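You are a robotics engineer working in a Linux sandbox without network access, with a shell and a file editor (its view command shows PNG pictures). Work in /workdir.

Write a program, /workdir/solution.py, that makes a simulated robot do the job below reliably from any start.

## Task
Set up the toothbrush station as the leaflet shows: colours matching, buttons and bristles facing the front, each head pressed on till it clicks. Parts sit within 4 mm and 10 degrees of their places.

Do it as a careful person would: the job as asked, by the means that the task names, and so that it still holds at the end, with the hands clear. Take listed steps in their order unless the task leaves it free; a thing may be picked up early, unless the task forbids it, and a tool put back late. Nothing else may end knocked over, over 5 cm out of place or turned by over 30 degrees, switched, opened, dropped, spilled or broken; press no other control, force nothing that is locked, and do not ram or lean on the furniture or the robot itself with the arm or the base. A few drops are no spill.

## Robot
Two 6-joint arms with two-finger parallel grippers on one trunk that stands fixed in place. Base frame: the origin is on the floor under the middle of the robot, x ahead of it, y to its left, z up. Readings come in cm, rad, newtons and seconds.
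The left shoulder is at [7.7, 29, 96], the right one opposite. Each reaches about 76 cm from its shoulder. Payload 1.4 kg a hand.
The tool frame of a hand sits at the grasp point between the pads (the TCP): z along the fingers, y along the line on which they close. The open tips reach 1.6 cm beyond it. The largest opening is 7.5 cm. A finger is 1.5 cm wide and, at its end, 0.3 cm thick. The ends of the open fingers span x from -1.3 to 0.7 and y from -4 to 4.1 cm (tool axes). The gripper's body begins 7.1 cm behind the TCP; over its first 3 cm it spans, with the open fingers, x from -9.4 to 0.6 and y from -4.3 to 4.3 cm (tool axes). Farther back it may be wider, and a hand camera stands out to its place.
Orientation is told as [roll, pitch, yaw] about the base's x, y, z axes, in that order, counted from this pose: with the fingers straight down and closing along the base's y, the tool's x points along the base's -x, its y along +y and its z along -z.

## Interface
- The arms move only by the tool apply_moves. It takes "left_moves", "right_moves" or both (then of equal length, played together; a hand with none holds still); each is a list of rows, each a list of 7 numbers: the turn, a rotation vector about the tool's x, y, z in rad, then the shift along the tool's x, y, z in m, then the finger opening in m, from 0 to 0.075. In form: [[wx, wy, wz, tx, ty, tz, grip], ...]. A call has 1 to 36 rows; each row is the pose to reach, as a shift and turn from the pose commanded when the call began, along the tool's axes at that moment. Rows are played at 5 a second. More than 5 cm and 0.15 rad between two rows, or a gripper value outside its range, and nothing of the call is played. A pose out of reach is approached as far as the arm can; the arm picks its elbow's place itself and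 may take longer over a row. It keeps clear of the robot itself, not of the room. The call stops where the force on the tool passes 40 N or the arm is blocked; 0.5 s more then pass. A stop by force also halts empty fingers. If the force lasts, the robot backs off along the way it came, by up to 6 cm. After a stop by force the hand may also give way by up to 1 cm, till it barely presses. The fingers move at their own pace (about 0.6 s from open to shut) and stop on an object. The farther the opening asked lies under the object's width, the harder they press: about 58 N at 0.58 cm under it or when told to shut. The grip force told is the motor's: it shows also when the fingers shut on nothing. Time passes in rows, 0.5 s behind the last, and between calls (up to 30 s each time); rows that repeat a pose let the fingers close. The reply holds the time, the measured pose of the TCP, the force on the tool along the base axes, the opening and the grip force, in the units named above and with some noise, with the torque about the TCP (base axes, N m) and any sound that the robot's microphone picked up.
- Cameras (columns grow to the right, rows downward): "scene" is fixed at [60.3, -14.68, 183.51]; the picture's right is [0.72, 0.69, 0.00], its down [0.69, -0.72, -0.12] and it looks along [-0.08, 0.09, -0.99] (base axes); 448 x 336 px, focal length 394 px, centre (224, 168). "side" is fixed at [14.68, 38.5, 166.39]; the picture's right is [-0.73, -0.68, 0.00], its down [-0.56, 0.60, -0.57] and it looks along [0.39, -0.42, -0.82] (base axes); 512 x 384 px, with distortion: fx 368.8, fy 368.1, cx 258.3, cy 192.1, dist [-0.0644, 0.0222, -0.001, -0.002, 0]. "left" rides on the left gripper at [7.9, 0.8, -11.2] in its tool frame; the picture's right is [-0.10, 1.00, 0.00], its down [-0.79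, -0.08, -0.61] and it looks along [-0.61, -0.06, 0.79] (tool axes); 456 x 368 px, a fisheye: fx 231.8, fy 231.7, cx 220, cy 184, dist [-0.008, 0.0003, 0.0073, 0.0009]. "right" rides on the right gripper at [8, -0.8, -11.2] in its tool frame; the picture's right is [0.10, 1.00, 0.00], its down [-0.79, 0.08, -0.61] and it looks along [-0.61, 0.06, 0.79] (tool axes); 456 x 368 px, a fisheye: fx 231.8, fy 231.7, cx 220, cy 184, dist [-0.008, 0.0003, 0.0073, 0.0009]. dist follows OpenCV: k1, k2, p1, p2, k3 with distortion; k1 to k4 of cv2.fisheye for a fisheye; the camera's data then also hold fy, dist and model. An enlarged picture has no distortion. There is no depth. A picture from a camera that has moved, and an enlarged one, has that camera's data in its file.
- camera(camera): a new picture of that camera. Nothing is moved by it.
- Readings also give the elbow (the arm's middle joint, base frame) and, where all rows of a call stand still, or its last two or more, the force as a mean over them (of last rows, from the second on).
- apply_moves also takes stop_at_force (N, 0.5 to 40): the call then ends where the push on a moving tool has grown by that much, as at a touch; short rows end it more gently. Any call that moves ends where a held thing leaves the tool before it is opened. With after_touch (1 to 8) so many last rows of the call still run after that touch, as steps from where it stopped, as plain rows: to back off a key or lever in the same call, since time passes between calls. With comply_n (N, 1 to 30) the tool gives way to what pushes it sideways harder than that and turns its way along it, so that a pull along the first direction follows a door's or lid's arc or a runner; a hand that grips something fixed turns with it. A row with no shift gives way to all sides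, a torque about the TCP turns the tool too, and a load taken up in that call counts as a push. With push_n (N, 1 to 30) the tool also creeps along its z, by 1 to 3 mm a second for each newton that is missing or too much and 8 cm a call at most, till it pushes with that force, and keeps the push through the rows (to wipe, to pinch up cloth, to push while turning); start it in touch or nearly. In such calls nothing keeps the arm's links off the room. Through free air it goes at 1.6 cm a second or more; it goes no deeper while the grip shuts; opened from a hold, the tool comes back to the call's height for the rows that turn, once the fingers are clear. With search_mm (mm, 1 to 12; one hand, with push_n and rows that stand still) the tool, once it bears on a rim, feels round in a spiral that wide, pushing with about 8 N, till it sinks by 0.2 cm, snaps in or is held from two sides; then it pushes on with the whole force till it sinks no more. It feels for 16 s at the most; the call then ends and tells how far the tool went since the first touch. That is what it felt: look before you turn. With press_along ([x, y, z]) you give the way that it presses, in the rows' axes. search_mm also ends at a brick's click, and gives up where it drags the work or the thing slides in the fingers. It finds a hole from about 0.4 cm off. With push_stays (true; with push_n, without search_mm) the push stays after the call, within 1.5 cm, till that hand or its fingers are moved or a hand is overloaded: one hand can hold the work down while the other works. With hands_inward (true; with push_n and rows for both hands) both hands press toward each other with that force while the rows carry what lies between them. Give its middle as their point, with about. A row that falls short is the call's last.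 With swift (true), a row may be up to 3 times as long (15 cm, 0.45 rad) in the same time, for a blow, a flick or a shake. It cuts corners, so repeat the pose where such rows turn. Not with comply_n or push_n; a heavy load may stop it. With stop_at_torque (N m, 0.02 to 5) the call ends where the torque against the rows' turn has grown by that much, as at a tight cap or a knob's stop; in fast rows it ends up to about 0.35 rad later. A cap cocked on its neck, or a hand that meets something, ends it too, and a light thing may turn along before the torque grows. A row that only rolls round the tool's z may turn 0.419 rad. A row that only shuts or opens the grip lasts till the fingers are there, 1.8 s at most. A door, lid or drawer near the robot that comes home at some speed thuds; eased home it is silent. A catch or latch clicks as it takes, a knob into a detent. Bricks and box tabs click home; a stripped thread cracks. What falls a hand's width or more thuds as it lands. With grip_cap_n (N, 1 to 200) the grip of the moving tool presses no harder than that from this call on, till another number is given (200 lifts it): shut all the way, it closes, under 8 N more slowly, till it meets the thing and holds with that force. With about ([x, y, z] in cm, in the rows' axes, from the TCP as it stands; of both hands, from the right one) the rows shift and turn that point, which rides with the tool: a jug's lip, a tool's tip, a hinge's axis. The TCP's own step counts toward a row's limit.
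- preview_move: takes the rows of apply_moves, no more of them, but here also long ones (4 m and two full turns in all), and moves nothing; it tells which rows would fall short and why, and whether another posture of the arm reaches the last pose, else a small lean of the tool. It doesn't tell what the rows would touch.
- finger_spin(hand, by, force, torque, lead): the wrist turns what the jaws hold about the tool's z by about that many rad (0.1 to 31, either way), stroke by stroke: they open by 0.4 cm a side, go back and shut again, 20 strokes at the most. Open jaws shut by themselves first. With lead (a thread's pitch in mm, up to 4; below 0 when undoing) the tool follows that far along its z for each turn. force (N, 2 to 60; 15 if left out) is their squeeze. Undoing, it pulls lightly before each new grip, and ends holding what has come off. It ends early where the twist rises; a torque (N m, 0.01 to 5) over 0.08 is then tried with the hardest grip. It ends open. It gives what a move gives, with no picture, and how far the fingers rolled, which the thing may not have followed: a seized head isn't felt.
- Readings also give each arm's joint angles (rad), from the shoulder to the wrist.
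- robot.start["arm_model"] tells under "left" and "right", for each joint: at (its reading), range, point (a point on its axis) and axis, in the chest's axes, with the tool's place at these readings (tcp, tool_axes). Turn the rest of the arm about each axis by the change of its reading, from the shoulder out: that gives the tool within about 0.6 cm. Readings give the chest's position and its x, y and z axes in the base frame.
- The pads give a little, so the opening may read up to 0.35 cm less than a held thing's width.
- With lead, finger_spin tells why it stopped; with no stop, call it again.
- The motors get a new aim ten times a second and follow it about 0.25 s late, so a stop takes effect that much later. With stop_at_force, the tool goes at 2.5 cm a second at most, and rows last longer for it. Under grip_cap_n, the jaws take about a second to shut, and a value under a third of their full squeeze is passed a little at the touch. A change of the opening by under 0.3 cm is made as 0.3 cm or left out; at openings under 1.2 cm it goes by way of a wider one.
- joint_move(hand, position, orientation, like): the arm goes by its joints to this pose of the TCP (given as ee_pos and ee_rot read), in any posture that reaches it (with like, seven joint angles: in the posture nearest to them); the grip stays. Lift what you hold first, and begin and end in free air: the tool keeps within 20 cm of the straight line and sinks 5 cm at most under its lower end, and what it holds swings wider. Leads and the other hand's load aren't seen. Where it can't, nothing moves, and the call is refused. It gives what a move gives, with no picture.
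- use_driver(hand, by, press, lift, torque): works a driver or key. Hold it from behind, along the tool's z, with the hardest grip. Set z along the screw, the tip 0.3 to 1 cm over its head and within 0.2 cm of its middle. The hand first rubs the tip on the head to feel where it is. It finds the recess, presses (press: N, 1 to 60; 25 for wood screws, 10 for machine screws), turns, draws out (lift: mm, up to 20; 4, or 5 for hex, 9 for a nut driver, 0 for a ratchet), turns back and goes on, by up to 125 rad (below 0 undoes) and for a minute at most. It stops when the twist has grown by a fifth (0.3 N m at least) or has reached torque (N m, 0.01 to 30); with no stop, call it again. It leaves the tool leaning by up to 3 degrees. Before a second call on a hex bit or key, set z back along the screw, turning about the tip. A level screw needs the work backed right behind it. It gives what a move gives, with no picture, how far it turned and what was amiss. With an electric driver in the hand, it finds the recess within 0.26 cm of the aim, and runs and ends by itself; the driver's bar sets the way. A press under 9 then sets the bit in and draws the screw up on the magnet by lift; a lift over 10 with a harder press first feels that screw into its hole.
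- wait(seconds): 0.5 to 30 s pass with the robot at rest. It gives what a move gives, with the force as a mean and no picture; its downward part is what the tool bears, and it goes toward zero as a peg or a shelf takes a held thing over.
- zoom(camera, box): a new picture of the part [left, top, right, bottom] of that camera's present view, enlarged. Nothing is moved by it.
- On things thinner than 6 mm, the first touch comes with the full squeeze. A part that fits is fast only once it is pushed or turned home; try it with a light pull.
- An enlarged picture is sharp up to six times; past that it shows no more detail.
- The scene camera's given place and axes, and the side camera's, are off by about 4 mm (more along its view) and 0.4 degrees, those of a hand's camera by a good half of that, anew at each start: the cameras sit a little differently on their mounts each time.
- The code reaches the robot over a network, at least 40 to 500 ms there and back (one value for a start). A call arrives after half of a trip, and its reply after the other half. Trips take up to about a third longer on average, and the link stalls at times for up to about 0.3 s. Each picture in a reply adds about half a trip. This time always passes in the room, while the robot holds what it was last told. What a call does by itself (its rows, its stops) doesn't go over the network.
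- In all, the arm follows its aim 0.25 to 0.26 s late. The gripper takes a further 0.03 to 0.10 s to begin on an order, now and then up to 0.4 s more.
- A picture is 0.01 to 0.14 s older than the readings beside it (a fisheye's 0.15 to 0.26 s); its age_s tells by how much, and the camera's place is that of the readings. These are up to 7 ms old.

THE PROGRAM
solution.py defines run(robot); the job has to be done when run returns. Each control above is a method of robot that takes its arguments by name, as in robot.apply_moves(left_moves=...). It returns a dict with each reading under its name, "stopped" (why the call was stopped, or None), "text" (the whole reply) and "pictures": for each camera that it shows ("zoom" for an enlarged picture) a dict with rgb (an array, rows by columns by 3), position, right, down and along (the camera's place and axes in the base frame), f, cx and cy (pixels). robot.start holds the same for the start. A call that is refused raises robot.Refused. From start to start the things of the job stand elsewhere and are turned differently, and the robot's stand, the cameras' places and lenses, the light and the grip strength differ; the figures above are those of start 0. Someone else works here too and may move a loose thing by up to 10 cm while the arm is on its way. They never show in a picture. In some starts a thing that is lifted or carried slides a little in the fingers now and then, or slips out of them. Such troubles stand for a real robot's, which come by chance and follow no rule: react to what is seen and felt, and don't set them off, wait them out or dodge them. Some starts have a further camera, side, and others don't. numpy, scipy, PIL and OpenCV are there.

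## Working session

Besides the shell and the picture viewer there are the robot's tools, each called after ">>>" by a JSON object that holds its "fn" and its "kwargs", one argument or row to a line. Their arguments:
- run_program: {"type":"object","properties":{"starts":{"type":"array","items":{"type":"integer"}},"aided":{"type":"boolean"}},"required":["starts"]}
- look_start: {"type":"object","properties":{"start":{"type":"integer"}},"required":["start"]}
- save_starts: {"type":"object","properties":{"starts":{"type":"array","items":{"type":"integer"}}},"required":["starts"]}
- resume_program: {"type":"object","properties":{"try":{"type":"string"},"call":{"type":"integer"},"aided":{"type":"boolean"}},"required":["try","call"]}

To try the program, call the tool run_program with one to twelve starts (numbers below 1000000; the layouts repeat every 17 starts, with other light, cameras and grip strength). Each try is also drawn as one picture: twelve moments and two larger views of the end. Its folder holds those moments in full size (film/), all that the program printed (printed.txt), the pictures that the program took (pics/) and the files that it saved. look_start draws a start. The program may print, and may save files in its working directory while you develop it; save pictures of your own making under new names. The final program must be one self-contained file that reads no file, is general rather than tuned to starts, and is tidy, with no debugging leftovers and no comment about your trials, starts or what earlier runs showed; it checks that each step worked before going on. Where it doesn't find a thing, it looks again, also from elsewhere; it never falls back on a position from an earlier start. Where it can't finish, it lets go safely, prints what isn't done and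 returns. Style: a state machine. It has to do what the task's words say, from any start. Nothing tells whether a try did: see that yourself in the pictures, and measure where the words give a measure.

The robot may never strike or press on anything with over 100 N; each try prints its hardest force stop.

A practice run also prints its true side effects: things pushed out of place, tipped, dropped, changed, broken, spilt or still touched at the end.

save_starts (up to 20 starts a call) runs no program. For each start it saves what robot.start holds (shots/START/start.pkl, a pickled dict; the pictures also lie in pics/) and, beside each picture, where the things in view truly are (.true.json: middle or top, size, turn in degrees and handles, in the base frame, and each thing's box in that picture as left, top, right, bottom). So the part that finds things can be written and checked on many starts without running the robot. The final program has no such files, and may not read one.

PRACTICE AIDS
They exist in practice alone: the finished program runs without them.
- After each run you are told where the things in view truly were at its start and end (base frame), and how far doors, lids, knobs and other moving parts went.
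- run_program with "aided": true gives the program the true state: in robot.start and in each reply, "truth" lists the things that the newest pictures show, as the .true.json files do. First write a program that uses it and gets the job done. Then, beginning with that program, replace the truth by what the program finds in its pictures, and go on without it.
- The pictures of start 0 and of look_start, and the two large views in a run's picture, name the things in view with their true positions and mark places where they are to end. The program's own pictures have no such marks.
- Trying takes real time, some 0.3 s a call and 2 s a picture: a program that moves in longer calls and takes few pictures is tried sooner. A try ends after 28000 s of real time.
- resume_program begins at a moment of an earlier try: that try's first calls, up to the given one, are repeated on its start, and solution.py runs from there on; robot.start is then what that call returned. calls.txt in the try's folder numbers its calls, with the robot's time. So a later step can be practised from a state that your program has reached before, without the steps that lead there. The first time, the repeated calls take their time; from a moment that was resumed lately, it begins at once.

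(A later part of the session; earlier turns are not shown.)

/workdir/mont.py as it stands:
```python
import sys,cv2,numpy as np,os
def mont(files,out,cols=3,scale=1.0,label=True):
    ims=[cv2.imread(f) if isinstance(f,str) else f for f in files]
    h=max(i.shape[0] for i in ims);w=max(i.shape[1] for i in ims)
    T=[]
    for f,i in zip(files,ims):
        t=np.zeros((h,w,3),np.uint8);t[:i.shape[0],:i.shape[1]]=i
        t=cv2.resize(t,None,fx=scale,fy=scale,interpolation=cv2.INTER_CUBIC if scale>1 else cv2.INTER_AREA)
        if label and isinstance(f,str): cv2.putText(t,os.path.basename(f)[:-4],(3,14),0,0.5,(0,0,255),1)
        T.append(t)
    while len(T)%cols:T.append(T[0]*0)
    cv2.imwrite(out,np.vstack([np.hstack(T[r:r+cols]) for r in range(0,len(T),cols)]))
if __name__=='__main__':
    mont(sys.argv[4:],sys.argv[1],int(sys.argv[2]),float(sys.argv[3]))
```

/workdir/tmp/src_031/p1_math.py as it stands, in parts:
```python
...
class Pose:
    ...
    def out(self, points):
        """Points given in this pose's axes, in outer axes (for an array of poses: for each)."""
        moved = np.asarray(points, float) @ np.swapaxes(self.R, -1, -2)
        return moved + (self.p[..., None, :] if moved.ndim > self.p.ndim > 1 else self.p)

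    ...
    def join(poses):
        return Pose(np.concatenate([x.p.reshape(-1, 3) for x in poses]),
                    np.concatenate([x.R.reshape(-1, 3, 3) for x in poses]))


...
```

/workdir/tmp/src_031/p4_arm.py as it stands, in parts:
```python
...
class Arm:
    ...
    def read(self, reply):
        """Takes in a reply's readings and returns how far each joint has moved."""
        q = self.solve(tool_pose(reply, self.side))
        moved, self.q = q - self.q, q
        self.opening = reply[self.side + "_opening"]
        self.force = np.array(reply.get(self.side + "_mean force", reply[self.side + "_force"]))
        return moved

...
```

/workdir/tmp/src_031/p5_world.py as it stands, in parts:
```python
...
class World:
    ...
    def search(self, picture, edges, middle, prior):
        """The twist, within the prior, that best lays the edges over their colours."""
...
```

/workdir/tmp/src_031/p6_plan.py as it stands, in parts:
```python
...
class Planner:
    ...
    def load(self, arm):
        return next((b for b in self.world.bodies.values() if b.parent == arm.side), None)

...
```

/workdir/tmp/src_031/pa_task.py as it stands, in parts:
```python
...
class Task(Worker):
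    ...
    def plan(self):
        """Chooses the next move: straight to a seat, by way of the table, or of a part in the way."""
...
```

```bash
cd /workdir && python3 - <<'E'
import pickle,glob,re
for run in ('031','030'):
  for d in sorted(glob.glob('runs/%s_start*'%run)):
    last=None; out=[]
    for f in sorted(glob.glob(d+'/s[0-9]*.pkl')):
        side,call,dd,snap,T=pickle.load(open(f,'rb'))
        if not T: continue
        T=T['things'] if isinstance(T,dict) else T
        for t in T:
            if t['name']=='toothbrush station':
                k=(tuple(t['centre']),t['yaw'])
                if k!=last: out.append((f[-7:-4],call,k)); last=k
    print(d,out)
E
```

```text
runs/031_start100 [('001', 4, ((52.0, -1.0, 76.7), -90.0))]
runs/031_start101 [('001', 4, ((47.0, -1.0, 76.7), -90.0))]
runs/031_start84 [('001', 4, ((47.0, -1.0, 76.7), -90.0))]
runs/031_start91 [('001', 4, ((42.0, 9.0, 76.7), -90.0))]
runs/031_start92 [('001', 4, ((47.0, -1.0, 76.7), -90.0))]
runs/031_start93 [('001', 4, ((57.0, -1.0, 76.7), -90.0))]
runs/031_start94 [('001', 4, ((47.0, -1.0, 76.7), -90.0))]
runs/031_start95 [('001', 4, ((47.0, 4.0, 76.7), -90.0))]
runs/031_start96 [('001', 4, ((52.0, 14.0, 76.7), -90.0))]
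runs/031_start97 [('001', 4, ((47.0, 4.0, 76.7), -90.0))]
runs/031_start98 [('001', 4, ((42.0, 9.0, 76.7), -90.0)), ('053', 192, ((42.2, 9.0, 76.7), -90.0))]
runs/031_start99 [('001', 4, ((47.0, 4.0, 76.7), -90.0))]
runs/030_start79 [('001', 4, ((52.0, 14.0, 76.7), -90.0))]
runs/030_start80 [('001', 4, ((47.0, 4.0, 76.7), -90.0))]
runs/030_start81 [('001', 4, ((42.0, 9.0, 76.7), -90.0)), ('055', 192, ((42.2, 9.0, 76.7), -90.0))]
runs/030_start82 [('001', 4, ((47.0, 4.0, 76.7), -90.0))]
runs/030_start83 [('001', 4, ((52.0, -1.0, 76.7), -90.0))]
runs/030_start84 [('001', 4, ((47.0, -1.0, 76.7), -90.0))]
runs/030_start85 [('001', 4, ((52.0, -1.0, 76.7), -90.0))]
runs/030_start86 [('001', 4, ((47.0, 9.0, 76.7), -90.0))]
runs/030_start87 [('001', 4, ((47.0, 9.0, 76.7), -90.0))]
runs/030_start88 [('001', 4, ((42.0, 14.0, 76.7), -90.0))]
runs/030_start89 [('001', 4, ((52.0, -1.0, 76.7), -90.0))]
runs/030_start90 [('001', 4, ((42.0, 9.0, 76.7), -90.0))]
```

```bash
cd /workdir && for s in 031_start98 030_start81; do echo == $s; awk '/#17[5-9]|#18[0-9]|#19[0-4]|== |misfit|off/' runs/$s/log.txt | grep -n "" | sed -n '1,400p' | grep -A45 "#17[5]" | cut -c1-260 | head -70; done
```

```text
== 031_start98
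69:  #175 t280 l n7 d4.59 g3.80  [38.54 17.84 87.55] F [ 1.2 -0.9 -1.3] op 3.82 0.1  {'head pan, tilt': [0.094, 1.087]} 
70:  #176 t282 r n1 d0.00 g0.00 {'seconds': 0.7} [52.69  7.4  87.54] F [-0.8  0.  -0.7] op 7.5 0.1  {'head pan, tilt': [0.094, 1.087]} 
71:v049 #177 l f384 hand 0.06 0.17 *station:1.00/1/115 *tH:0.97/1/192 pH:0.99/1/164 tH d[0.8 0.3 0.2] T[ 0 -1  1] yaw 0/-1 tilt 0/0
72:v050 #178 r f612 hand 0.05 0.08 *station:0.99/1/129 board:1.00/1/18 *tH:1.00/0/31 pH:1.00/1/75 yH:0.96/2/51 tH d[ 0.  0. -0.] T[ 0 -1  1] yaw 0/-1 tilt 0/0
73:   misfit [0.06 0.02 0.2 ] [0.57 0.28 0.22] doubt 0.44  True
74:== PLAN #178  cpu65 real444
75:== FETCH #178 yH cpu67 real448
76:  #179 t289 r n19 d52.28 g7.50  [ 30.99 -36.92 104.93] F [0.  0.8 0.8] op 7.5 0.0  {'head pan, tilt': [0.094, 1.087]} 
77:  #180 t294 l n20 d25.01 g3.80  [42.07 41.97 81.53] F [-3.8 -0.7 -0.6] op 3.82 0.1  {'head pan, tilt': [0.094, 1.087]} 
78:  #181 t295 r n1 d0.00 g0.00 {'seconds': 0.7} [ 30.93 -36.9  104.91] F [ 1.  -1.   1.1] op 7.5 0.0  {'head pan, tilt': [0.094, 1.087]} 
79:v051 #182 l f407 hand 0.15 0.19 board:1.00/1/18 *yH:0.99/2/223 yH d[ 0. -0. -0.] T[-1  0  1] yaw -91/0 tilt 90/90
80:  #183 t297 l n4 d1.05 g3.80  [41.13 42.09 80.94] F [ 0.6 -0.2  0.5] op 3.82 0.0  {'head pan, tilt': [0.094, 1.087]} 
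81:  #184 t299 l n6 d3.53 g3.80 {'stop_at_force': 18} [40.12 42.57 77.75] F [ 0.4 -1.   0.5] op 3.82 0.1  {'head pan, tilt': [0.094, 1.087]} 
82:  #185 t300 r n1 d0.00 g0.00 {'seconds': 0.7} [ 30.92 -36.89 104.91] F [ 0.4 -0.9 -0.1] op 7.5 0.0  {'head pan, tilt': [0.094, 1.087]} 
83:v052 #186 l f354 hand 0.19 0.11 board:1.00/2/13 *yH:0.96/3/169 yH d[-0.  0. -0.] T[-1  0  1] yaw -91/0 tilt 90/90
84:  #187 t302 l n2 d0.20 g3.80  [40.02 42.68 77.51] F [ 0.  -1.5 -0.2] op 3.82 0.5  {'head pan, tilt': [0.094, 1.087]} 
85:  #188 t302 l n2 d0.30 g3.80  [40.18 42.62 77.51] F [ 1.9  1.5 -1.2] op 3.82 0.1  {'head pan, tilt': [0.094, 1.087]} 
86:  #189 t308 l n2 d0.00 g0.00 {'grip_cap_n': 35} [40.14 42.41 77.41] F [ 1.2 -0.2 -3.4] op 2.74 30.0  {'head pan, tilt': [0.094, 1.087]} 
87:  #190 t310 l n7 d3.46 g0.00  [40.01 42.4  80.43] F [ 0.5 -0.1 -1.6] op 2.53 30.7  {'head pan, tilt': [0.094, 1.087]} 
88:  #191 t312 r n1 d0.00 g0.00 {'seconds': 0.7} [ 30.9  -36.9  104.91] F [ 1.1  0.6 -1.2] op 7.5 0.0  {'head pan, tilt': [0.094, 1.087]} 
89:v053 #192 l f327 hand 0.19 0.33 board:1.00/6/15 *yH:0.99/2/92 yH d[-1.  -0.3 -0.4] T[0 0 2] yaw -128/-1 tilt 91/91
90:== CARRY #192 yH cpu69 real467
91:  #193 t322 l n26 d33.62 g0.00  [42.64  9.4  84.27] F [-0.9  0.7 -0.2] op 2.53 30.5  {'head pan, tilt': [0.094, 1.087]} 
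92:  #194 t327 r n21 d39.61 g7.50  [42.91 -1.94 91.04] F [-1.8 -0.4 -1.1] op 7.5 0.1  {'head pan, tilt': [0.094, 1.087]} 
93:== ALIGN #194 yH cpu73 real494
94:   misfit [0.41 3.1  0.65] [-3.8   1.64 30.97] doubt 0.42  True
95:== INSERT #197 yH cpu74 real498
96:      off [-0.01  0.15  0.4 ] rot [0.   0.01 0.14]
97:      off [ 0.5  -0.16  0.21] rot [-0.03 -0.1   0.09]
98:      off [ 0.17 -0.69  0.13] rot [-0.1  -0.16 -0.12]
99:      off [0.79 0.05 0.94] rot [-0.11 -0.16  0.12]
100:      off [-0.57 -0.74 -0.23] rot [ 0.11  0.18 -0.09]
101:      off [ 0.4  -0.59 -0.41] rot [ 0.01  0.01 -0.01]
102:      off [ 0.51 -0.64  0.5 ] rot [-0.07 -0.11  0.  ]
103:      off [ 0.72 -0.65 -0.49] rot [-0.1  -0.11  0.01]
104:      off [-0.12  0.13 -0.1 ] rot [-0.02  0.06 -0.06]
105:      off [-1.09 -0.42 -0.21] rot [ 0.12  0.18 -0.2 ]
106:      off [-0.68  0.42 -0.3 ] rot [ 0.12  0.18 -0.08]
107:      off [-0.46  0.35 -0.59] rot [ 0.12  0.18 -0.08]
108:      off [-0.73  0.06 -1.4 ] rot [ 0.22  0.29 -0.1 ]
109:      off [0.18 0.1  0.27] rot [0.02 0.07 0.05]
110:   misfit [ 0.02 -0.07  0.07] [ 0.18  0.1  -0.73] doubt 0.72  True
111:== RELEASE #211 yH cpu74 real509
112:      off [0. 0. 0.] rot [0. 0. 0.]
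113:   misfit [0.13 0.04 0.29] [ 1.27 -0.17  0.38] doubt 0.47  True
114:== PLAN #217  cpu75 real516
== 030_start81
65:  #175 t303 l n7 d4.45 g3.80  [38.56 17.81 83.21] F [ 1.   0.5 -1.7] op 3.84 0.0  {'head pan, tilt': [0.335, 1.1]} 
66:  #176 t304 r n1 d0.00 g0.00 {'seconds': 0.7} [52.91  7.23 87.77] F [-0.8  0.6  1.6] op 7.5 0.1  {'head pan, tilt': [0.335, 1.1]} 
67:v051 #177 l f433 hand 0.06 0.06 *station:1.00/1/15 *tH:0.98/1/206 pH:1.00/1/101 tH d[ 0.8  0.2 -0. ] T[ 0 -1  0] yaw -1/-2 tilt 0/0
68:v052 #178 r f594 hand 0.05 0.04 *station:1.00/1/127 *tH:0.97/0/33 pH:0.99/1/85 yH:0.96/2/53 tH d[-0.1 -0.  -0. ] T[ 0 -1  0] yaw -1/-2 tilt 0/0
69:   misfit [ 0.07 -0.01  0.04] [ 0.66  0.14 -0.07] doubt 0.50  True
70:== PLAN #178  cpu73 real522
71:== FETCH #178 yH cpu75 real524
72:  #179 t312 r n19 d52.25 g7.50  [ 31.09 -36.63 104.98] F [0.7 0.6 1. ] op 7.5 0.1  {'head pan, tilt': [0.335, 1.1]} 
73:  #180 t317 l n19 d24.35 g3.80  [42.06 42.1  81.61] F [-3.1 -0.6  0.7] op 3.84 0.0  {'head pan, tilt': [0.335, 1.1]} 
74:  #181 t318 r n1 d0.00 g0.00 {'seconds': 0.7} [ 31.04 -36.62 104.97] F [0.6 0.6 0.4] op 7.5 0.0  {'head pan, tilt': [0.335, 1.1]} 
75:v053 #182 l f397 hand 0.12 0.18 board:1.00/1/18 *yH:0.98/2/219 yH d[ 0.  -0.1  0. ] T[-1  0  1] yaw -90/0 tilt 90/90
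76:  #183 t320 l n4 d0.87 g3.80  [41.06 42.06 80.89] F [ 1.5  0.3 -0.3] op 3.84 0.0  {'head pan, tilt': [0.335, 1.1]} 
77:  #184 t322 l n6 d3.80 g3.80 {'stop_at_force': 18} [40.03 42.54 77.62] F [-1.1  0.   0.8] op 3.84 0.0  {'head pan, tilt': [0.335, 1.1]} 
78:  #185 t324 r n1 d0.00 g0.00 {'seconds': 0.7} [ 31.03 -36.62 104.97] F [ 0.1 -0.4  0.3] op 7.5 0.0  {'head pan, tilt': [0.335, 1.1]} 
79:v054 #186 l f337 hand 0.15 0.10 board:1.00/2/12 *yH:0.95/2/154 yH d[-0.  0. -0.] T[-1  0  1] yaw -89/0 tilt 90/90
80:  #187 t325 l n2 d0.26 g3.80  [40.   42.59 77.51] F [ 1.4 -0.7  0.2] op 3.84 0.1  {'head pan, tilt': [0.335, 1.1]} 
81:  #188 t326 l n2 d0.06 g3.80  [40.17 42.58 77.48] F [-1.6  0.3  0.4] op 3.84 0.2  {'head pan, tilt': [0.335, 1.1]} 
82:  #189 t332 l n2 d0.00 g0.00 {'grip_cap_n': 35} [40.23 42.4  77.45] F [-3.8 -1.5 -2.2] op 2.76 30.4  {'head pan, tilt': [0.335, 1.1]} 
83:  #190 t334 l n7 d3.51 g0.00  [39.97 42.34 80.48] F [ 0.1 -0.1 -1.5] op 2.52 30.8  {'head pan, tilt': [0.335, 1.1]} 
84:  #191 t336 r n1 d0.00 g0.00 {'seconds': 0.7} [ 31.   -36.62 104.97] F [ 0.7 -0.6  0.5] op 7.5 0.1  {'head pan, tilt': [0.335, 1.1]} 
85:v055 #192 l f314 hand 0.12 0.25 board:1.00/4/15 *yH:0.92/2/93 yH d[-0.2 -0.  -0.4] T[0 0 3] yaw -123/0 tilt 91/91
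86:== CARRY #192 yH cpu76 real539
87:  #193 t345 l n26 d33.78 g0.00  [42.71  9.15 84.27] F [-1.8  0.7  0.3] op 2.52 30.1  {'head pan, tilt': [0.335, 1.1]} 
88:  #194 t350 r n21 d39.39 g7.50  [43.56 -2.43 91.17] F [-1.1 -1.2  0.2] op 7.5 0.0  {'head pan, tilt': [0.335, 1.1]} 
89:== ALIGN #194 yH cpu79 real556
90:   misfit [0.21 2.97 1.  ] [-1.99 -0.53 29.74] doubt 0.42  True
91:== INSERT #197 yH cpu80 real561
92:      off [-0.16 -1.87  0.24] rot [-0.09 -0.09 -0.24]
93:      off [-0.71 -0.9   0.02] rot [0.26 0.02 0.11]
94:      off [0.11 0.4  0.54] rot [0.31 0.02 0.33]
95:      off [0.41 0.65 1.77] rot [ 0.14 -0.09  0.19]
96:      off [-0.19 -0.33  0.3 ] rot [-0.05  0.02 -0.  ]
97:      off [-0.37  0.9  -1.28] rot [-0.05  0.02  0.05]
98:      off [-0.57 -0.61 -0.75] rot [-0.28 -0.09 -0.25]
99:      off [ 0.2   0.56 -1.06] rot [ 0.09  0.08 -0.14]
100:      off [-0.12 -0.97 -0.96] rot [ 0.15  0.14 -0.15]
101:      off [ 1.21  0.16 -0.12] rot [ 0.03 -0.09  0.21]
102:      off [ 0.92 -0.55 -0.5 ] rot [ 0.01 -0.09 -0.07]
103:      off [0.63 0.32 0.01] rot [-0.05 -0.09  0.11]
104:      off [-0.05 -0.24 -0.49] rot [ 0.09  0.03 -0.02]
105:      off [ 0.62 -0.75  0.31] rot [-0.05 -0.14 -0.  ]
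106:   misfit [ 0.1  -0.07  0.15] [ 0.62 -0.75 -0.69] doubt 0.74  True
107:== RELEASE #211 yH cpu80 real569
108:      off [0.46 0.11 0.01] rot [-0.   -0.06  0.11]
109:   misfit [0.12 0.03 0.05] [ 1.1  -0.52  0.31] doubt 0.47  True
110:== PLAN #217  cpu81 real575
```

```bash
cd /workdir && cat src/p9_skills.py
```

```text
# ------------------------------------------------------------------ handling

GRIP_FORCE = {"handle": 35, "ring": 12, "head": 200, "timer": 20, "beaker": 20}
PRESS_FORCE, PRESS_LEAD = 32, 8.5  # with a much longer lead the robot takes the arm for blocked
STEP = 0.2


class Worker(Scout):
    """Takes parts, fits them and lets them go."""

    def __init__(self, robot):
        super().__init__(robot)
        self.doubted = set()

    def take(self, arm, body, grasp):
        """Shuts the fingers on a part. grasp is the hand's pose in the part's axes."""
        def hand(back=0.0):
            return self.world.pose(body.name).spun_like(lying.R) @ grasp @ Pose(-back * EZ)
        lying = self.world.pose(body.name)
        planned = hand()
        opening = self.planner.opening(arm, body, planned)
        self.park(self.planner.other(arm))
        self.travel(arm, arm.joints_for(hand(BACK_OFF)), opening)
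        self.confirm(arm, body)
        change = planned.to(hand())
        if norm(change[:3]) > 1.2 or norm(change[3:]) > 0.25:
            raise Setback("the %s has shifted" % body.name)
        self.glide(arm, hand(BACK_OFF - 1))
        self.glide(arm, hand(), stop_at_force=18)
        self.see(arm, [body.name], 1.5, seek=False)
        self.settle(arm, hand(), 0.08, 3)
        self.set_grip(arm, 0.0, GRIP_FORCE[body.kind])
        if not self.grips(arm, body):
            body.sure = False
            self.set_grip(arm, opening)
            raise self.obstruction(arm, arm.q, "the fingers did not shut on the %s" % body.name)
        self.attach(arm, body)

    def confirm(self, arm, body):
        """Checks that a part is still there. If it did not show from here before and was there
        all the same, it need not show now."""
        match, = self.see(arm, [body.name], 1.5)
        if body.name in self.doubted:
            self.doubted.discard(body.name)
        elif not match.ok:
            body.sure = False
            self.doubted.add(body.name)
            raise Setback("the %s is not where it was" % body.name)

    @staticmethod
    def grips(arm, body):
        return -0.7 < arm.opening - WIDTH[body.kind] < 0.3

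    def attach(self, arm, body):
        """The fingers have shut on a part: it rides with the hand, centred between them."""
        world = self.world
        world.hand_over(body.name, arm.side)
        body.sure = True
        world.loosen(body.name, spread([0.05, 0.3, 0.05], [2, 1.0, 2]) + spread(0, [0, 0, 3], body.local.R))
        ends = np.array([-1, 1]) * max(body.middle[2], 1.5)

        def model():
            points = body.local.out(body.middle + along(ends, EZ))
            A = np.zeros((2, len(world.cov)))
            A[:, world.slots[body.name]] = [lever(points.mean(0), point)[1] for point in points]
            return points[:, 1], A
        world.update(model, np.eye(2) / 0.03 ** 2, np.zeros(2))
        body.gripped = body.local

    @staticmethod
    def holding(body, pose, height=0.0):
        """The hand's pose that has a held part this high above a pose."""
        return pose.shifted(height * EZ) @ body.local.inverse()

    def offset(self, body, pose):
        return self.world.pose(body.name).p - pose.p

    def watch(self, arm, point, names):
        """Has the other hand's camera look at a point across this hand's line of sight."""
        sight = unit(square_to(point - self.world.eye(arm).p, EZ))
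        return self.view(self.planner.other(arm), star(point, 0.7), 17,
                         lambda way: 2 * (way @ sight) ** 2 + 4 * (way[:, 2] + 0.55) ** 2, names)

    def nudge(self, arm, hand, **how):
        self.play(arm, np.tile(arm.joints_for(hand), (2, 1)), **how)

    def aim_down(self, arm, body, seat, mouth):
        """Brings a held part to just above the mouth over its seat. It comes from above each
        time, since the joints' friction is then the same and can be made up for."""
        for attempt in range(5):
            if attempt:
                self.nudge(arm, self.holding(body, seat, mouth + 5 * STEP), free=False)
            for height in mouth + STEP * np.arange(4, 0, -1):
                self.nudge(arm, self.holding(body, seat, height))
            if norm(self.offset(body, seat)[:2]) < 0.08 + 0.02 * attempt:
                break

    def lower(self, arm, body, seat, mouth, last):
        """Lowers a held part until it bears on something or is at the height last above its seat,
        and steers it till it is past the mouth. Returns the height that it has come to."""
        height = reached = self.offset(body, seat)[2]
        most = arm.force[2] + 12
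        while height > last and reached - height < 0.4 and arm.force[2] < most:
            guided = reached < mouth - 0.3
            height = max(height - STEP * (1.5 if guided else 1), last)
            self.nudge(arm, self.holding(body, seat, height), free=False)
            reached = self.offset(body, seat)[2]
            if not guided and reached - height < STEP:
                arm.bias += 0.4 * (arm.joints_for(self.holding(body, seat, reached)) - arm.q)
        return reached

    def push(self, arm, body, seat, force):
        """Bears straight down on a held part with this force, and keeps it over its seat."""
        there = self.holding(body, seat, self.offset(body, seat)[2])
        arm.bias += 0.5 * (arm.joints_for(there) - arm.q)
        arm.bear(body.local.p, force * EZ)
        self.nudge(arm, there, free=False)

    def push_home(self, arm, body, seat):
        """Pushes a held part down ever harder till it clicks, then eases off."""
        unloaded, force = arm.bias.copy(), 0.0
        for _ in range(24):
            if (self.clicked() or arm.force[2] > PRESS_FORCE or arm.lead() > PRESS_LEAD
                    or self.offset(body, seat)[2] < -1.5):
                break
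            force = min(force + (4 if force < 20 else 2.5), arm.force[2] + 8)
            self.push(arm, body, seat, force)
        for left in (0.75, 0.5, 0.25, 0, 0):
            arm.bias = unloaded + min(2 * left + 0.5, 1) * (arm.bias - unloaded)
            self.push(arm, body, seat, left * force)

    def clicked(self):
        return "snap" in self.sounds or "click" in self.sounds

    def let_go(self, arm, body, parent, pose, cov):
        """Opens the fingers, where the part will come to rest at this pose, and backs away."""
        self.nudge(arm, arm.hand(), free=False)
        self.set_grip(arm, WIDTH[body.kind] + SPARE)
        self.world.put(body, parent, self.world.pose(parent).inverse() @ pose, cov)
        self.glide(arm, arm.hand() @ Pose(-BACK_OFF * EZ))

    def put_down(self, arm, body, stage, grasp):
        """Puts a held part down at a free pose on the table or the board, chosen for this grasp."""
        hand = stage @ grasp
        self.park(self.planner.other(arm))
        self.travel(arm, arm.joints_for(self.holding(body, stage.spun_like(hand.R @ body.local.R), LIFT)))
        self.see(arm, [body.name], 4.0)
        stage = stage.spun_like(hand.R @ body.local.R)
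        self.glide(arm, self.holding(body, stage, 0.9), 0.6, stop_at_force=15)
        self.lower(arm, body, stage, 0.0, -0.5)
        rest = stage.shifted(square_to(self.offset(body, stage), EZ))
        rolls = spread(0, [0, 0, 20 * (stage.axis[2] < 0.5)], stage.R)
        self.let_go(arm, body, "table", rest, spread([0.4, 0.4, 0.05], [1, 1, 3]) + rolls)
        body.sure = False
```

```bash
cd /workdir && python3 - <<'E'
import pickle,glob,re
for d,rng in (('runs/031_start98',range(50,56)),('runs/030_start81',range(52,58))):
    for n in rng:
        side,call,dd,snap,T=pickle.load(open(d+'/s%03d.pkl'%n,'rb'))
        T=T['things'] if isinstance(T,dict) else T
        print(d,n,call,[(t['name'][-7:],t['centre'],t['yaw']) for t in T if t['name'] in('toothbrush station','toothbrush board','toothbrush handle','name ring')])
E
python3 mont.py tmp/m.png 3 0.7 runs/031_start98/v051.jpg runs/031_start98/v052.jpg runs/031_start98/v053.jpg
```

```text
runs/031_start98 50 178 [(' handle', [42.7, 19.5, 84.3], -91.0), ('me ring', [37.0, -9.5, 76.5], -90.0), (' handle', [42.6, 14.3, 84.3], -91.0), ('me ring', [49.0, -9.5, 76.5], -90.0), (' handle', [43.0, 42.6, 77.0], -90.0), ('me ring', [43.0, -9.5, 76.5], -90.0), ('station', [42.0, 9.0, 76.7], -90.0), ('h board', [43.0, 9.0, 75.4], -90.0)]
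runs/031_start98 51 182 [(' handle', [42.7, 19.5, 84.3], -91.0), ('me ring', [37.0, -9.5, 76.5], -90.0), (' handle', [42.6, 14.3, 84.3], -91.0), ('me ring', [49.0, -9.5, 76.5], -90.0), (' handle', [43.0, 42.6, 77.0], -90.0), ('me ring', [43.0, -9.5, 76.5], -90.0), ('station', [42.0, 9.0, 76.7], -90.0), ('h board', [43.0, 9.0, 75.4], -90.0)]
runs/031_start98 52 186 [(' handle', [42.7, 19.5, 84.3], -91.0), ('me ring', [37.0, -9.5, 76.5], -90.0), (' handle', [42.6, 14.3, 84.3], -91.0), ('me ring', [49.0, -9.5, 76.5], -90.0), (' handle', [43.0, 42.6, 77.0], -90.0), ('me ring', [43.0, -9.5, 76.5], -90.0), ('station', [42.0, 9.0, 76.7], -90.0), ('h board', [43.0, 9.0, 75.4], -90.0)]
runs/031_start98 53 192 [(' handle', [43.0, 19.5, 84.3], -91.0), ('me ring', [37.1, -9.5, 76.5], -92.0), (' handle', [42.9, 14.2, 84.3], -91.0), ('me ring', [49.1, -9.6, 76.5], -90.0), (' handle', [42.9, 42.3, 79.9], -91.0), ('me ring', [43.1, -9.6, 76.5], -90.0), ('station', [42.2, 9.0, 76.7], -90.0), ('h board', [43.2, 8.9, 75.4], -90.0)]
runs/031_start98 54 196 [(' handle', [43.0, 19.5, 84.3], -91.0), ('me ring', [37.1, -9.5, 76.5], -92.0), (' handle', [42.9, 14.2, 84.3], -91.0), ('me ring', [49.1, -9.6, 76.5], -90.0), (' handle', [42.5, 9.2, 87.4], -90.0), ('me ring', [43.1, -9.6, 76.5], -90.0), ('station', [42.2, 9.0, 76.7], -90.0), ('h board', [43.2, 8.9, 75.4], -90.0)]
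runs/031_start98 55 197 [(' handle', [43.0, 19.5, 84.3], -91.0), ('me ring', [37.1, -9.5, 76.5], -92.0), (' handle', [42.9, 14.2, 84.3], -91.0), ('me ring', [49.1, -9.6, 76.5], -90.0), (' handle', [42.5, 9.2, 87.4], -90.0), ('me ring', [43.1, -9.6, 76.5], -90.0), ('station', [42.2, 9.0, 76.7], -90.0), ('h board', [43.2, 8.9, 75.4], -90.0)]
runs/030_start81 52 178 [(' handle', [42.7, 19.5, 84.3], -92.0), ('me ring', [37.0, -9.5, 76.5], -90.0), (' handle', [42.7, 14.2, 84.3], -91.0), ('me ring', [49.0, -9.5, 76.5], -90.0), (' handle', [43.0, 42.6, 77.0], -90.0), ('me ring', [43.0, -9.5, 76.5], -90.0), ('station', [42.0, 9.0, 76.7], -90.0), ('h board', [43.0, 9.0, 75.4], -90.0)]
runs/030_start81 53 182 [(' handle', [42.7, 19.5, 84.3], -92.0), ('me ring', [37.0, -9.5, 76.5], -90.0), (' handle', [42.7, 14.2, 84.3], -91.0), ('me ring', [49.0, -9.5, 76.5], -90.0), (' handle', [43.0, 42.6, 77.0], -90.0), ('me ring', [43.0, -9.5, 76.5], -90.0), ('station', [42.0, 9.0, 76.7], -90.0), ('h board', [43.0, 9.0, 75.4], -90.0)]
runs/030_start81 54 186 [(' handle', [42.7, 19.5, 84.3], -92.0), ('me ring', [37.0, -9.5, 76.5], -90.0), (' handle', [42.7, 14.2, 84.3], -91.0), ('me ring', [49.0, -9.5, 76.5], -90.0), (' handle', [43.0, 42.6, 77.0], -90.0), ('me ring', [43.0, -9.5, 76.5], -90.0), ('station', [42.0, 9.0, 76.7], -90.0), ('h board', [43.0, 9.0, 75.4], -90.0)]
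runs/030_start81 55 192 [(' handle', [42.9, 19.4, 84.3], -92.0), ('me ring', [37.1, -9.5, 76.5], -90.0), (' handle', [42.8, 14.2, 84.3], -91.0), ('me ring', [49.0, -9.6, 76.5], -90.0), (' handle', [42.8, 42.3, 79.8], -90.0), ('me ring', [43.1, -9.5, 76.5], -92.0), ('station', [42.2, 9.0, 76.7], -90.0), ('h board', [43.1, 8.9, 75.4], -90.0)]
runs/030_start81 56 196 [(' handle', [42.9, 19.4, 84.3], -92.0), ('me ring', [37.1, -9.5, 76.5], -90.0), (' handle', [42.8, 14.2, 84.3], -91.0), ('me ring', [49.0, -9.6, 76.5], -90.0), (' handle', [42.7, 9.0, 87.3], -91.0), ('me ring', [43.1, -9.5, 76.5], -92.0), ('station', [42.2, 9.0, 76.7], -90.0), ('h board', [43.1, 8.9, 75.4], -90.0)]
runs/030_start81 57 197 [(' handle', [42.9, 19.4, 84.3], -92.0), ('me ring', [37.1, -9.5, 76.5], -90.0), (' handle', [42.8, 14.2, 84.3], -91.0), ('me ring', [49.0, -9.6, 76.5], -90.0), (' handle', [42.7, 9.0, 87.3], -91.0), ('me ring', [43.1, -9.5, 76.5], -92.0), ('station', [42.2, 9.0, 76.7], -90.0), ('h board', [43.1, 8.9, 75.4], -90.0)]
```

View /workdir/tmp/m.png

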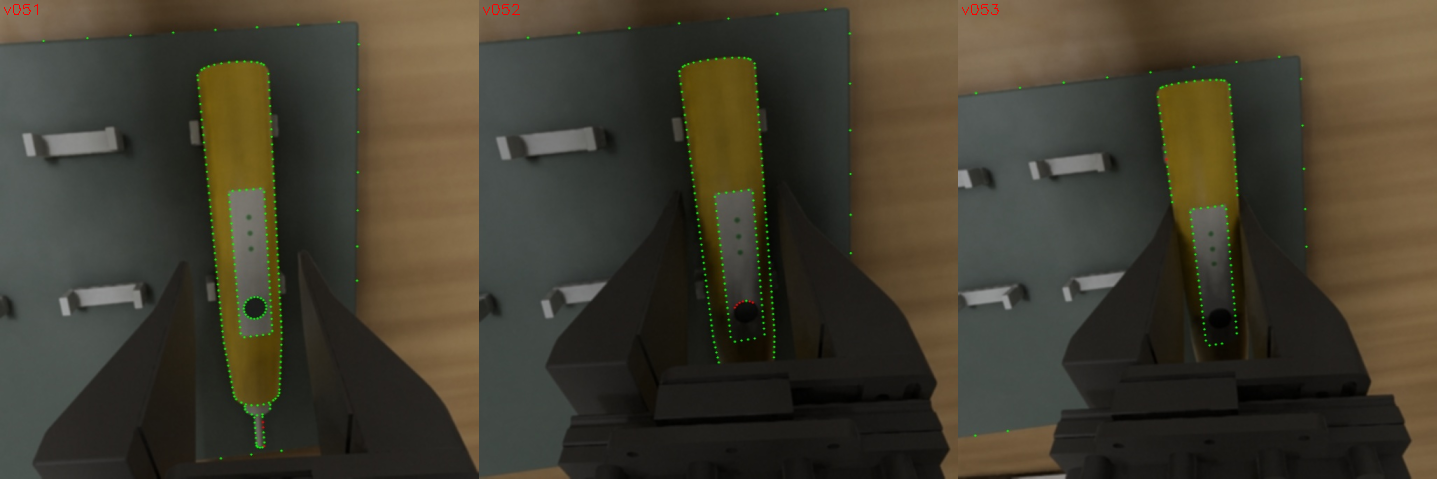

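```bash
cd /workdir && python3 - <<'E'
import glob,re
rows=[]
for d in sorted(glob.glob('runs/03[01]_start*')+glob.glob('runs/028_start*')):
    L=open(d+'/log.txt').read().split('\n'); plan=None
    for i,l in enumerate(L):
        if l.startswith('   plan'): plan=l
        if "'grip_cap_n': 35" in l:
            op=float(re.search(r' op ([\d.]+)',l).group(1)); nx=next(x for x in L[i+1:] if x.startswith('  #'))
            op2=float(re.search(r' op ([\d.]+)',nx).group(1))
            pos=re.search(r'\} \[([^\]]*)\]',l).group(1)
            rows.append((op,op2,d[5:],' '.join(plan.split()[1:7]),pos))
rows.sort(reverse=True)
print(len(rows))
for r in rows[:30]: print(r)
import collections
print(collections.Counter(' '.join(r[3].split()[2:4]) for r in rows).most_common(20))
E
grep -n "HOLDS\|def grasps" -A12 src/p6_plan.py | sed -n 1,90p; grep -n -i "cradle" src/*.py
```

```text
161
(2.91, 4.79, '030_start87', 'pH left h6.6 p80 y20 None', '46.36 29.97 77.74')
(2.76, 2.52, '030_start81', 'yH left h5.5 p70 y10 None', '40.23 42.4  77.45')
(2.74, 2.53, '031_start98', 'yH left h5.5 p70 y10 None', '40.14 42.41 77.41')
(2.55, 2.55, '031_start100', 'tH left h5.4 p90 y0 (array([32.62,', '50.25 26.23 77.13')
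(2.55, 2.55, '030_start87', 'yH left h5.4 p90 y0 (array([29.37,', '45.36 42.25 77.25')
(2.55, 2.55, '030_start79', 'yH left h4.3 p95 y0 (array([32.68,', '49.07 48.26 77.26')
(2.55, 2.55, '030_start79', 'tH left h7.6 p70 y0 None', '41.02 32.   76.32')
(2.55, 2.55, '030_start79', 'tH left h5.4 p95 y0 (array([32.46,', '49.44 41.49 77.42')
(2.55, 2.55, '030_start79', 'pH left h5.4 p90 y0 (array([31.62,', '50.64 35.16 77.08')
(2.54, 2.54, '031_start99', 'tH left h5.4 p90 y0 (array([27.28,', '44.92 31.33 77.21')
(2.54, 2.54, '030_start88', 'yH left h5.7 p70 y20 None', '40.21 47.86 77.71')
(2.54, 2.54, '030_start88', 'pH left h4.7 p65 y20 None', '39.19 35.14 77.43')
(2.54, 2.54, '030_start83', 'yH right h6.6 p75 y0 None', ' 39.76 -16.38  76.41')
(2.54, 2.54, '030_start83', 'pH left h5.4 p95 y0 (array([33.51,', '50.38 19.9  77.13')
(2.54, 2.54, '028_start70', 'pH left h6.6 p70 y0 None', '34.23 24.28 76.74')
(2.54, 2.54, '028_start69', 'tH left h5.6 p75 y20 None', '45.45 36.32 77.49')
(2.54, 2.54, '028_start69', 'pH left h5.6 p75 y20 None', '45.29 29.85 77.32')
(2.54, 0.0, '030_start83', 'tH left h5.4 p90 y0 (array([33.77,', '50.42 26.12 77.22')
(2.53, 2.54, '028_start68', 'yH left h4.2 p115 y20 (array([', '51.13 32.93 77.95')
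(2.53, 2.53, '031_start98', 'tH left h10.1 p75 y20 None', '44.92 36.37 77.83')
(2.53, 2.53, '031_start98', 'pH left h5.7 p70 y20 None', '40.55 30.14 78.03')
(2.53, 2.53, '031_start93', 'yH left h7.6 p80 y-20 None', '45.92 16.   76.28')
(2.53, 2.53, '031_start93', 'yH left h5.4 p95 y0 (array([37.54,', '55.44 32.6  77.16')
(2.53, 2.53, '031_start93', 'tH left h5.3 p100 y0 (array([38.17,', '55.57 26.17 77.31')
(2.53, 2.53, '031_start93', 'pH left h6.6 p75 y0 None', '45.45 16.2  76.04')
(2.53, 2.53, '031_start93', 'pH left h4.2 p100 y0 (array([38.17,', '54.41 19.82 77.26')
(2.53, 2.53, '031_start91', 'yH left h5.6 p75 y20 None', '40.36 42.38 77.82')
(2.53, 2.53, '031_start91', 'tH left h5.7 p70 y20 None', '40.05 36.21 78.22')
(2.53, 2.53, '031_start91', 'pH left h4.6 p70 y20 None', '39.32 30.14 78.15')
(2.53, 2.53, '030_start89', 'yH left h5.4 p90 y0 (array([33.53,', '50.42 32.5  77.27')
[('h5.5 p75', 25), ('h5.4 p90', 18), ('h6.6 p75', 15), ('h5.6 p75', 15), ('h6.6 p70', 11), ('h9.9 p85', 10), ('h5.7 p70', 8), ('h5.5 p70', 6), ('h7.6 p70', 5), ('h5.4 p95', 5), ('h4.7 p65', 3), ('h10.1 p75', 3), ('h5.3 p100', 3), ('h5.8 p65', 3), ('h6.7 p50', 3), ('h4.6 p70', 2), ('h5.3 p95', 2), ('h6.7 p55', 2), ('h9.9 p90', 2), ('h6.6 p80', 1)]
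9:HOLDS = {"handle": ((1.3, 2.8, 4.3, 5.4, 6.5, 7.5, 8.7, 9.9, 11.3), 7.0, 0.3),
10-         "ring": ((0.5,), 0.5, 1.0),
11-         "head": ((0.8, 1.5, 2.0, 2.4, 3.1, 3.8), 2.2, 0.6),
12-         "timer": ((1.0, 2.5, 4.3, 6.0, 7.4), 6.5, 0.2),
13-         "beaker": ((1.6, 3.0, 4.4, 5.8, 7.0), 5.8, 0.0)}
14-PITCHES = np.arange(-150, 151, 5)
15-YAWS = np.arange(-180, 180, 10)
16-BACK_OFF = 4.5
17-SPARE = 1.2
18-LIFT = 3.2
19-DEAD_END = 20.0
20-
21-
--
30:        (heights, best, depth), width = HOLDS[body.kind], WIDTH[body.kind]
31-        style, height, pitch, yaw = combinations(range(3), heights, PITCHES, YAWS)
32-        R, cos, sin = aim(pitch, yaw), np.cos(np.radians(pitch)), np.sin(np.radians(pitch))
33-        # Style 0 holds it deep in the pads. The others use the very tips, which then stay clear
34-        # of what it rests on: 1 if it lies, 2 if it is a ring that stands.
35-        overlap = width / 2 - 0.32
36-        depth = np.choose(style, [depth, 1.6 + (np.maximum(0.9 * cos, -0.7 * cos) - overlap)
37-                                  / np.maximum(abs(sin), 0.1), 1.25])
38-        if body.kind == "ring":
39-            height = np.where(style == 2, 0.18, -0.1) + (1.6 - depth) * abs(cos) + np.maximum(0.7 * sin, -0.9 * sin)
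40-            height = np.where(style == 1, best, height)
41-        self.hands = Pose(along(height, EZ) - along(depth, R[..., 2]), R)
42-        fits = np.choose(style, [True, (abs(sin) > 0.7) & (width < 3), (cos > 0.4) & (body.kind == "ring")])
src/p2_shapes.py:283:    cradles = [Block([x - 0.42, y - 1.72, 0], [x + 0.42, y + 1.72, 1.6])
src/p2_shapes.py:287:    return [Block([-10, -39, -BOARD_HEIGHT], [10, 39, 0], "board", outline=True)] + cradles + pegs
```

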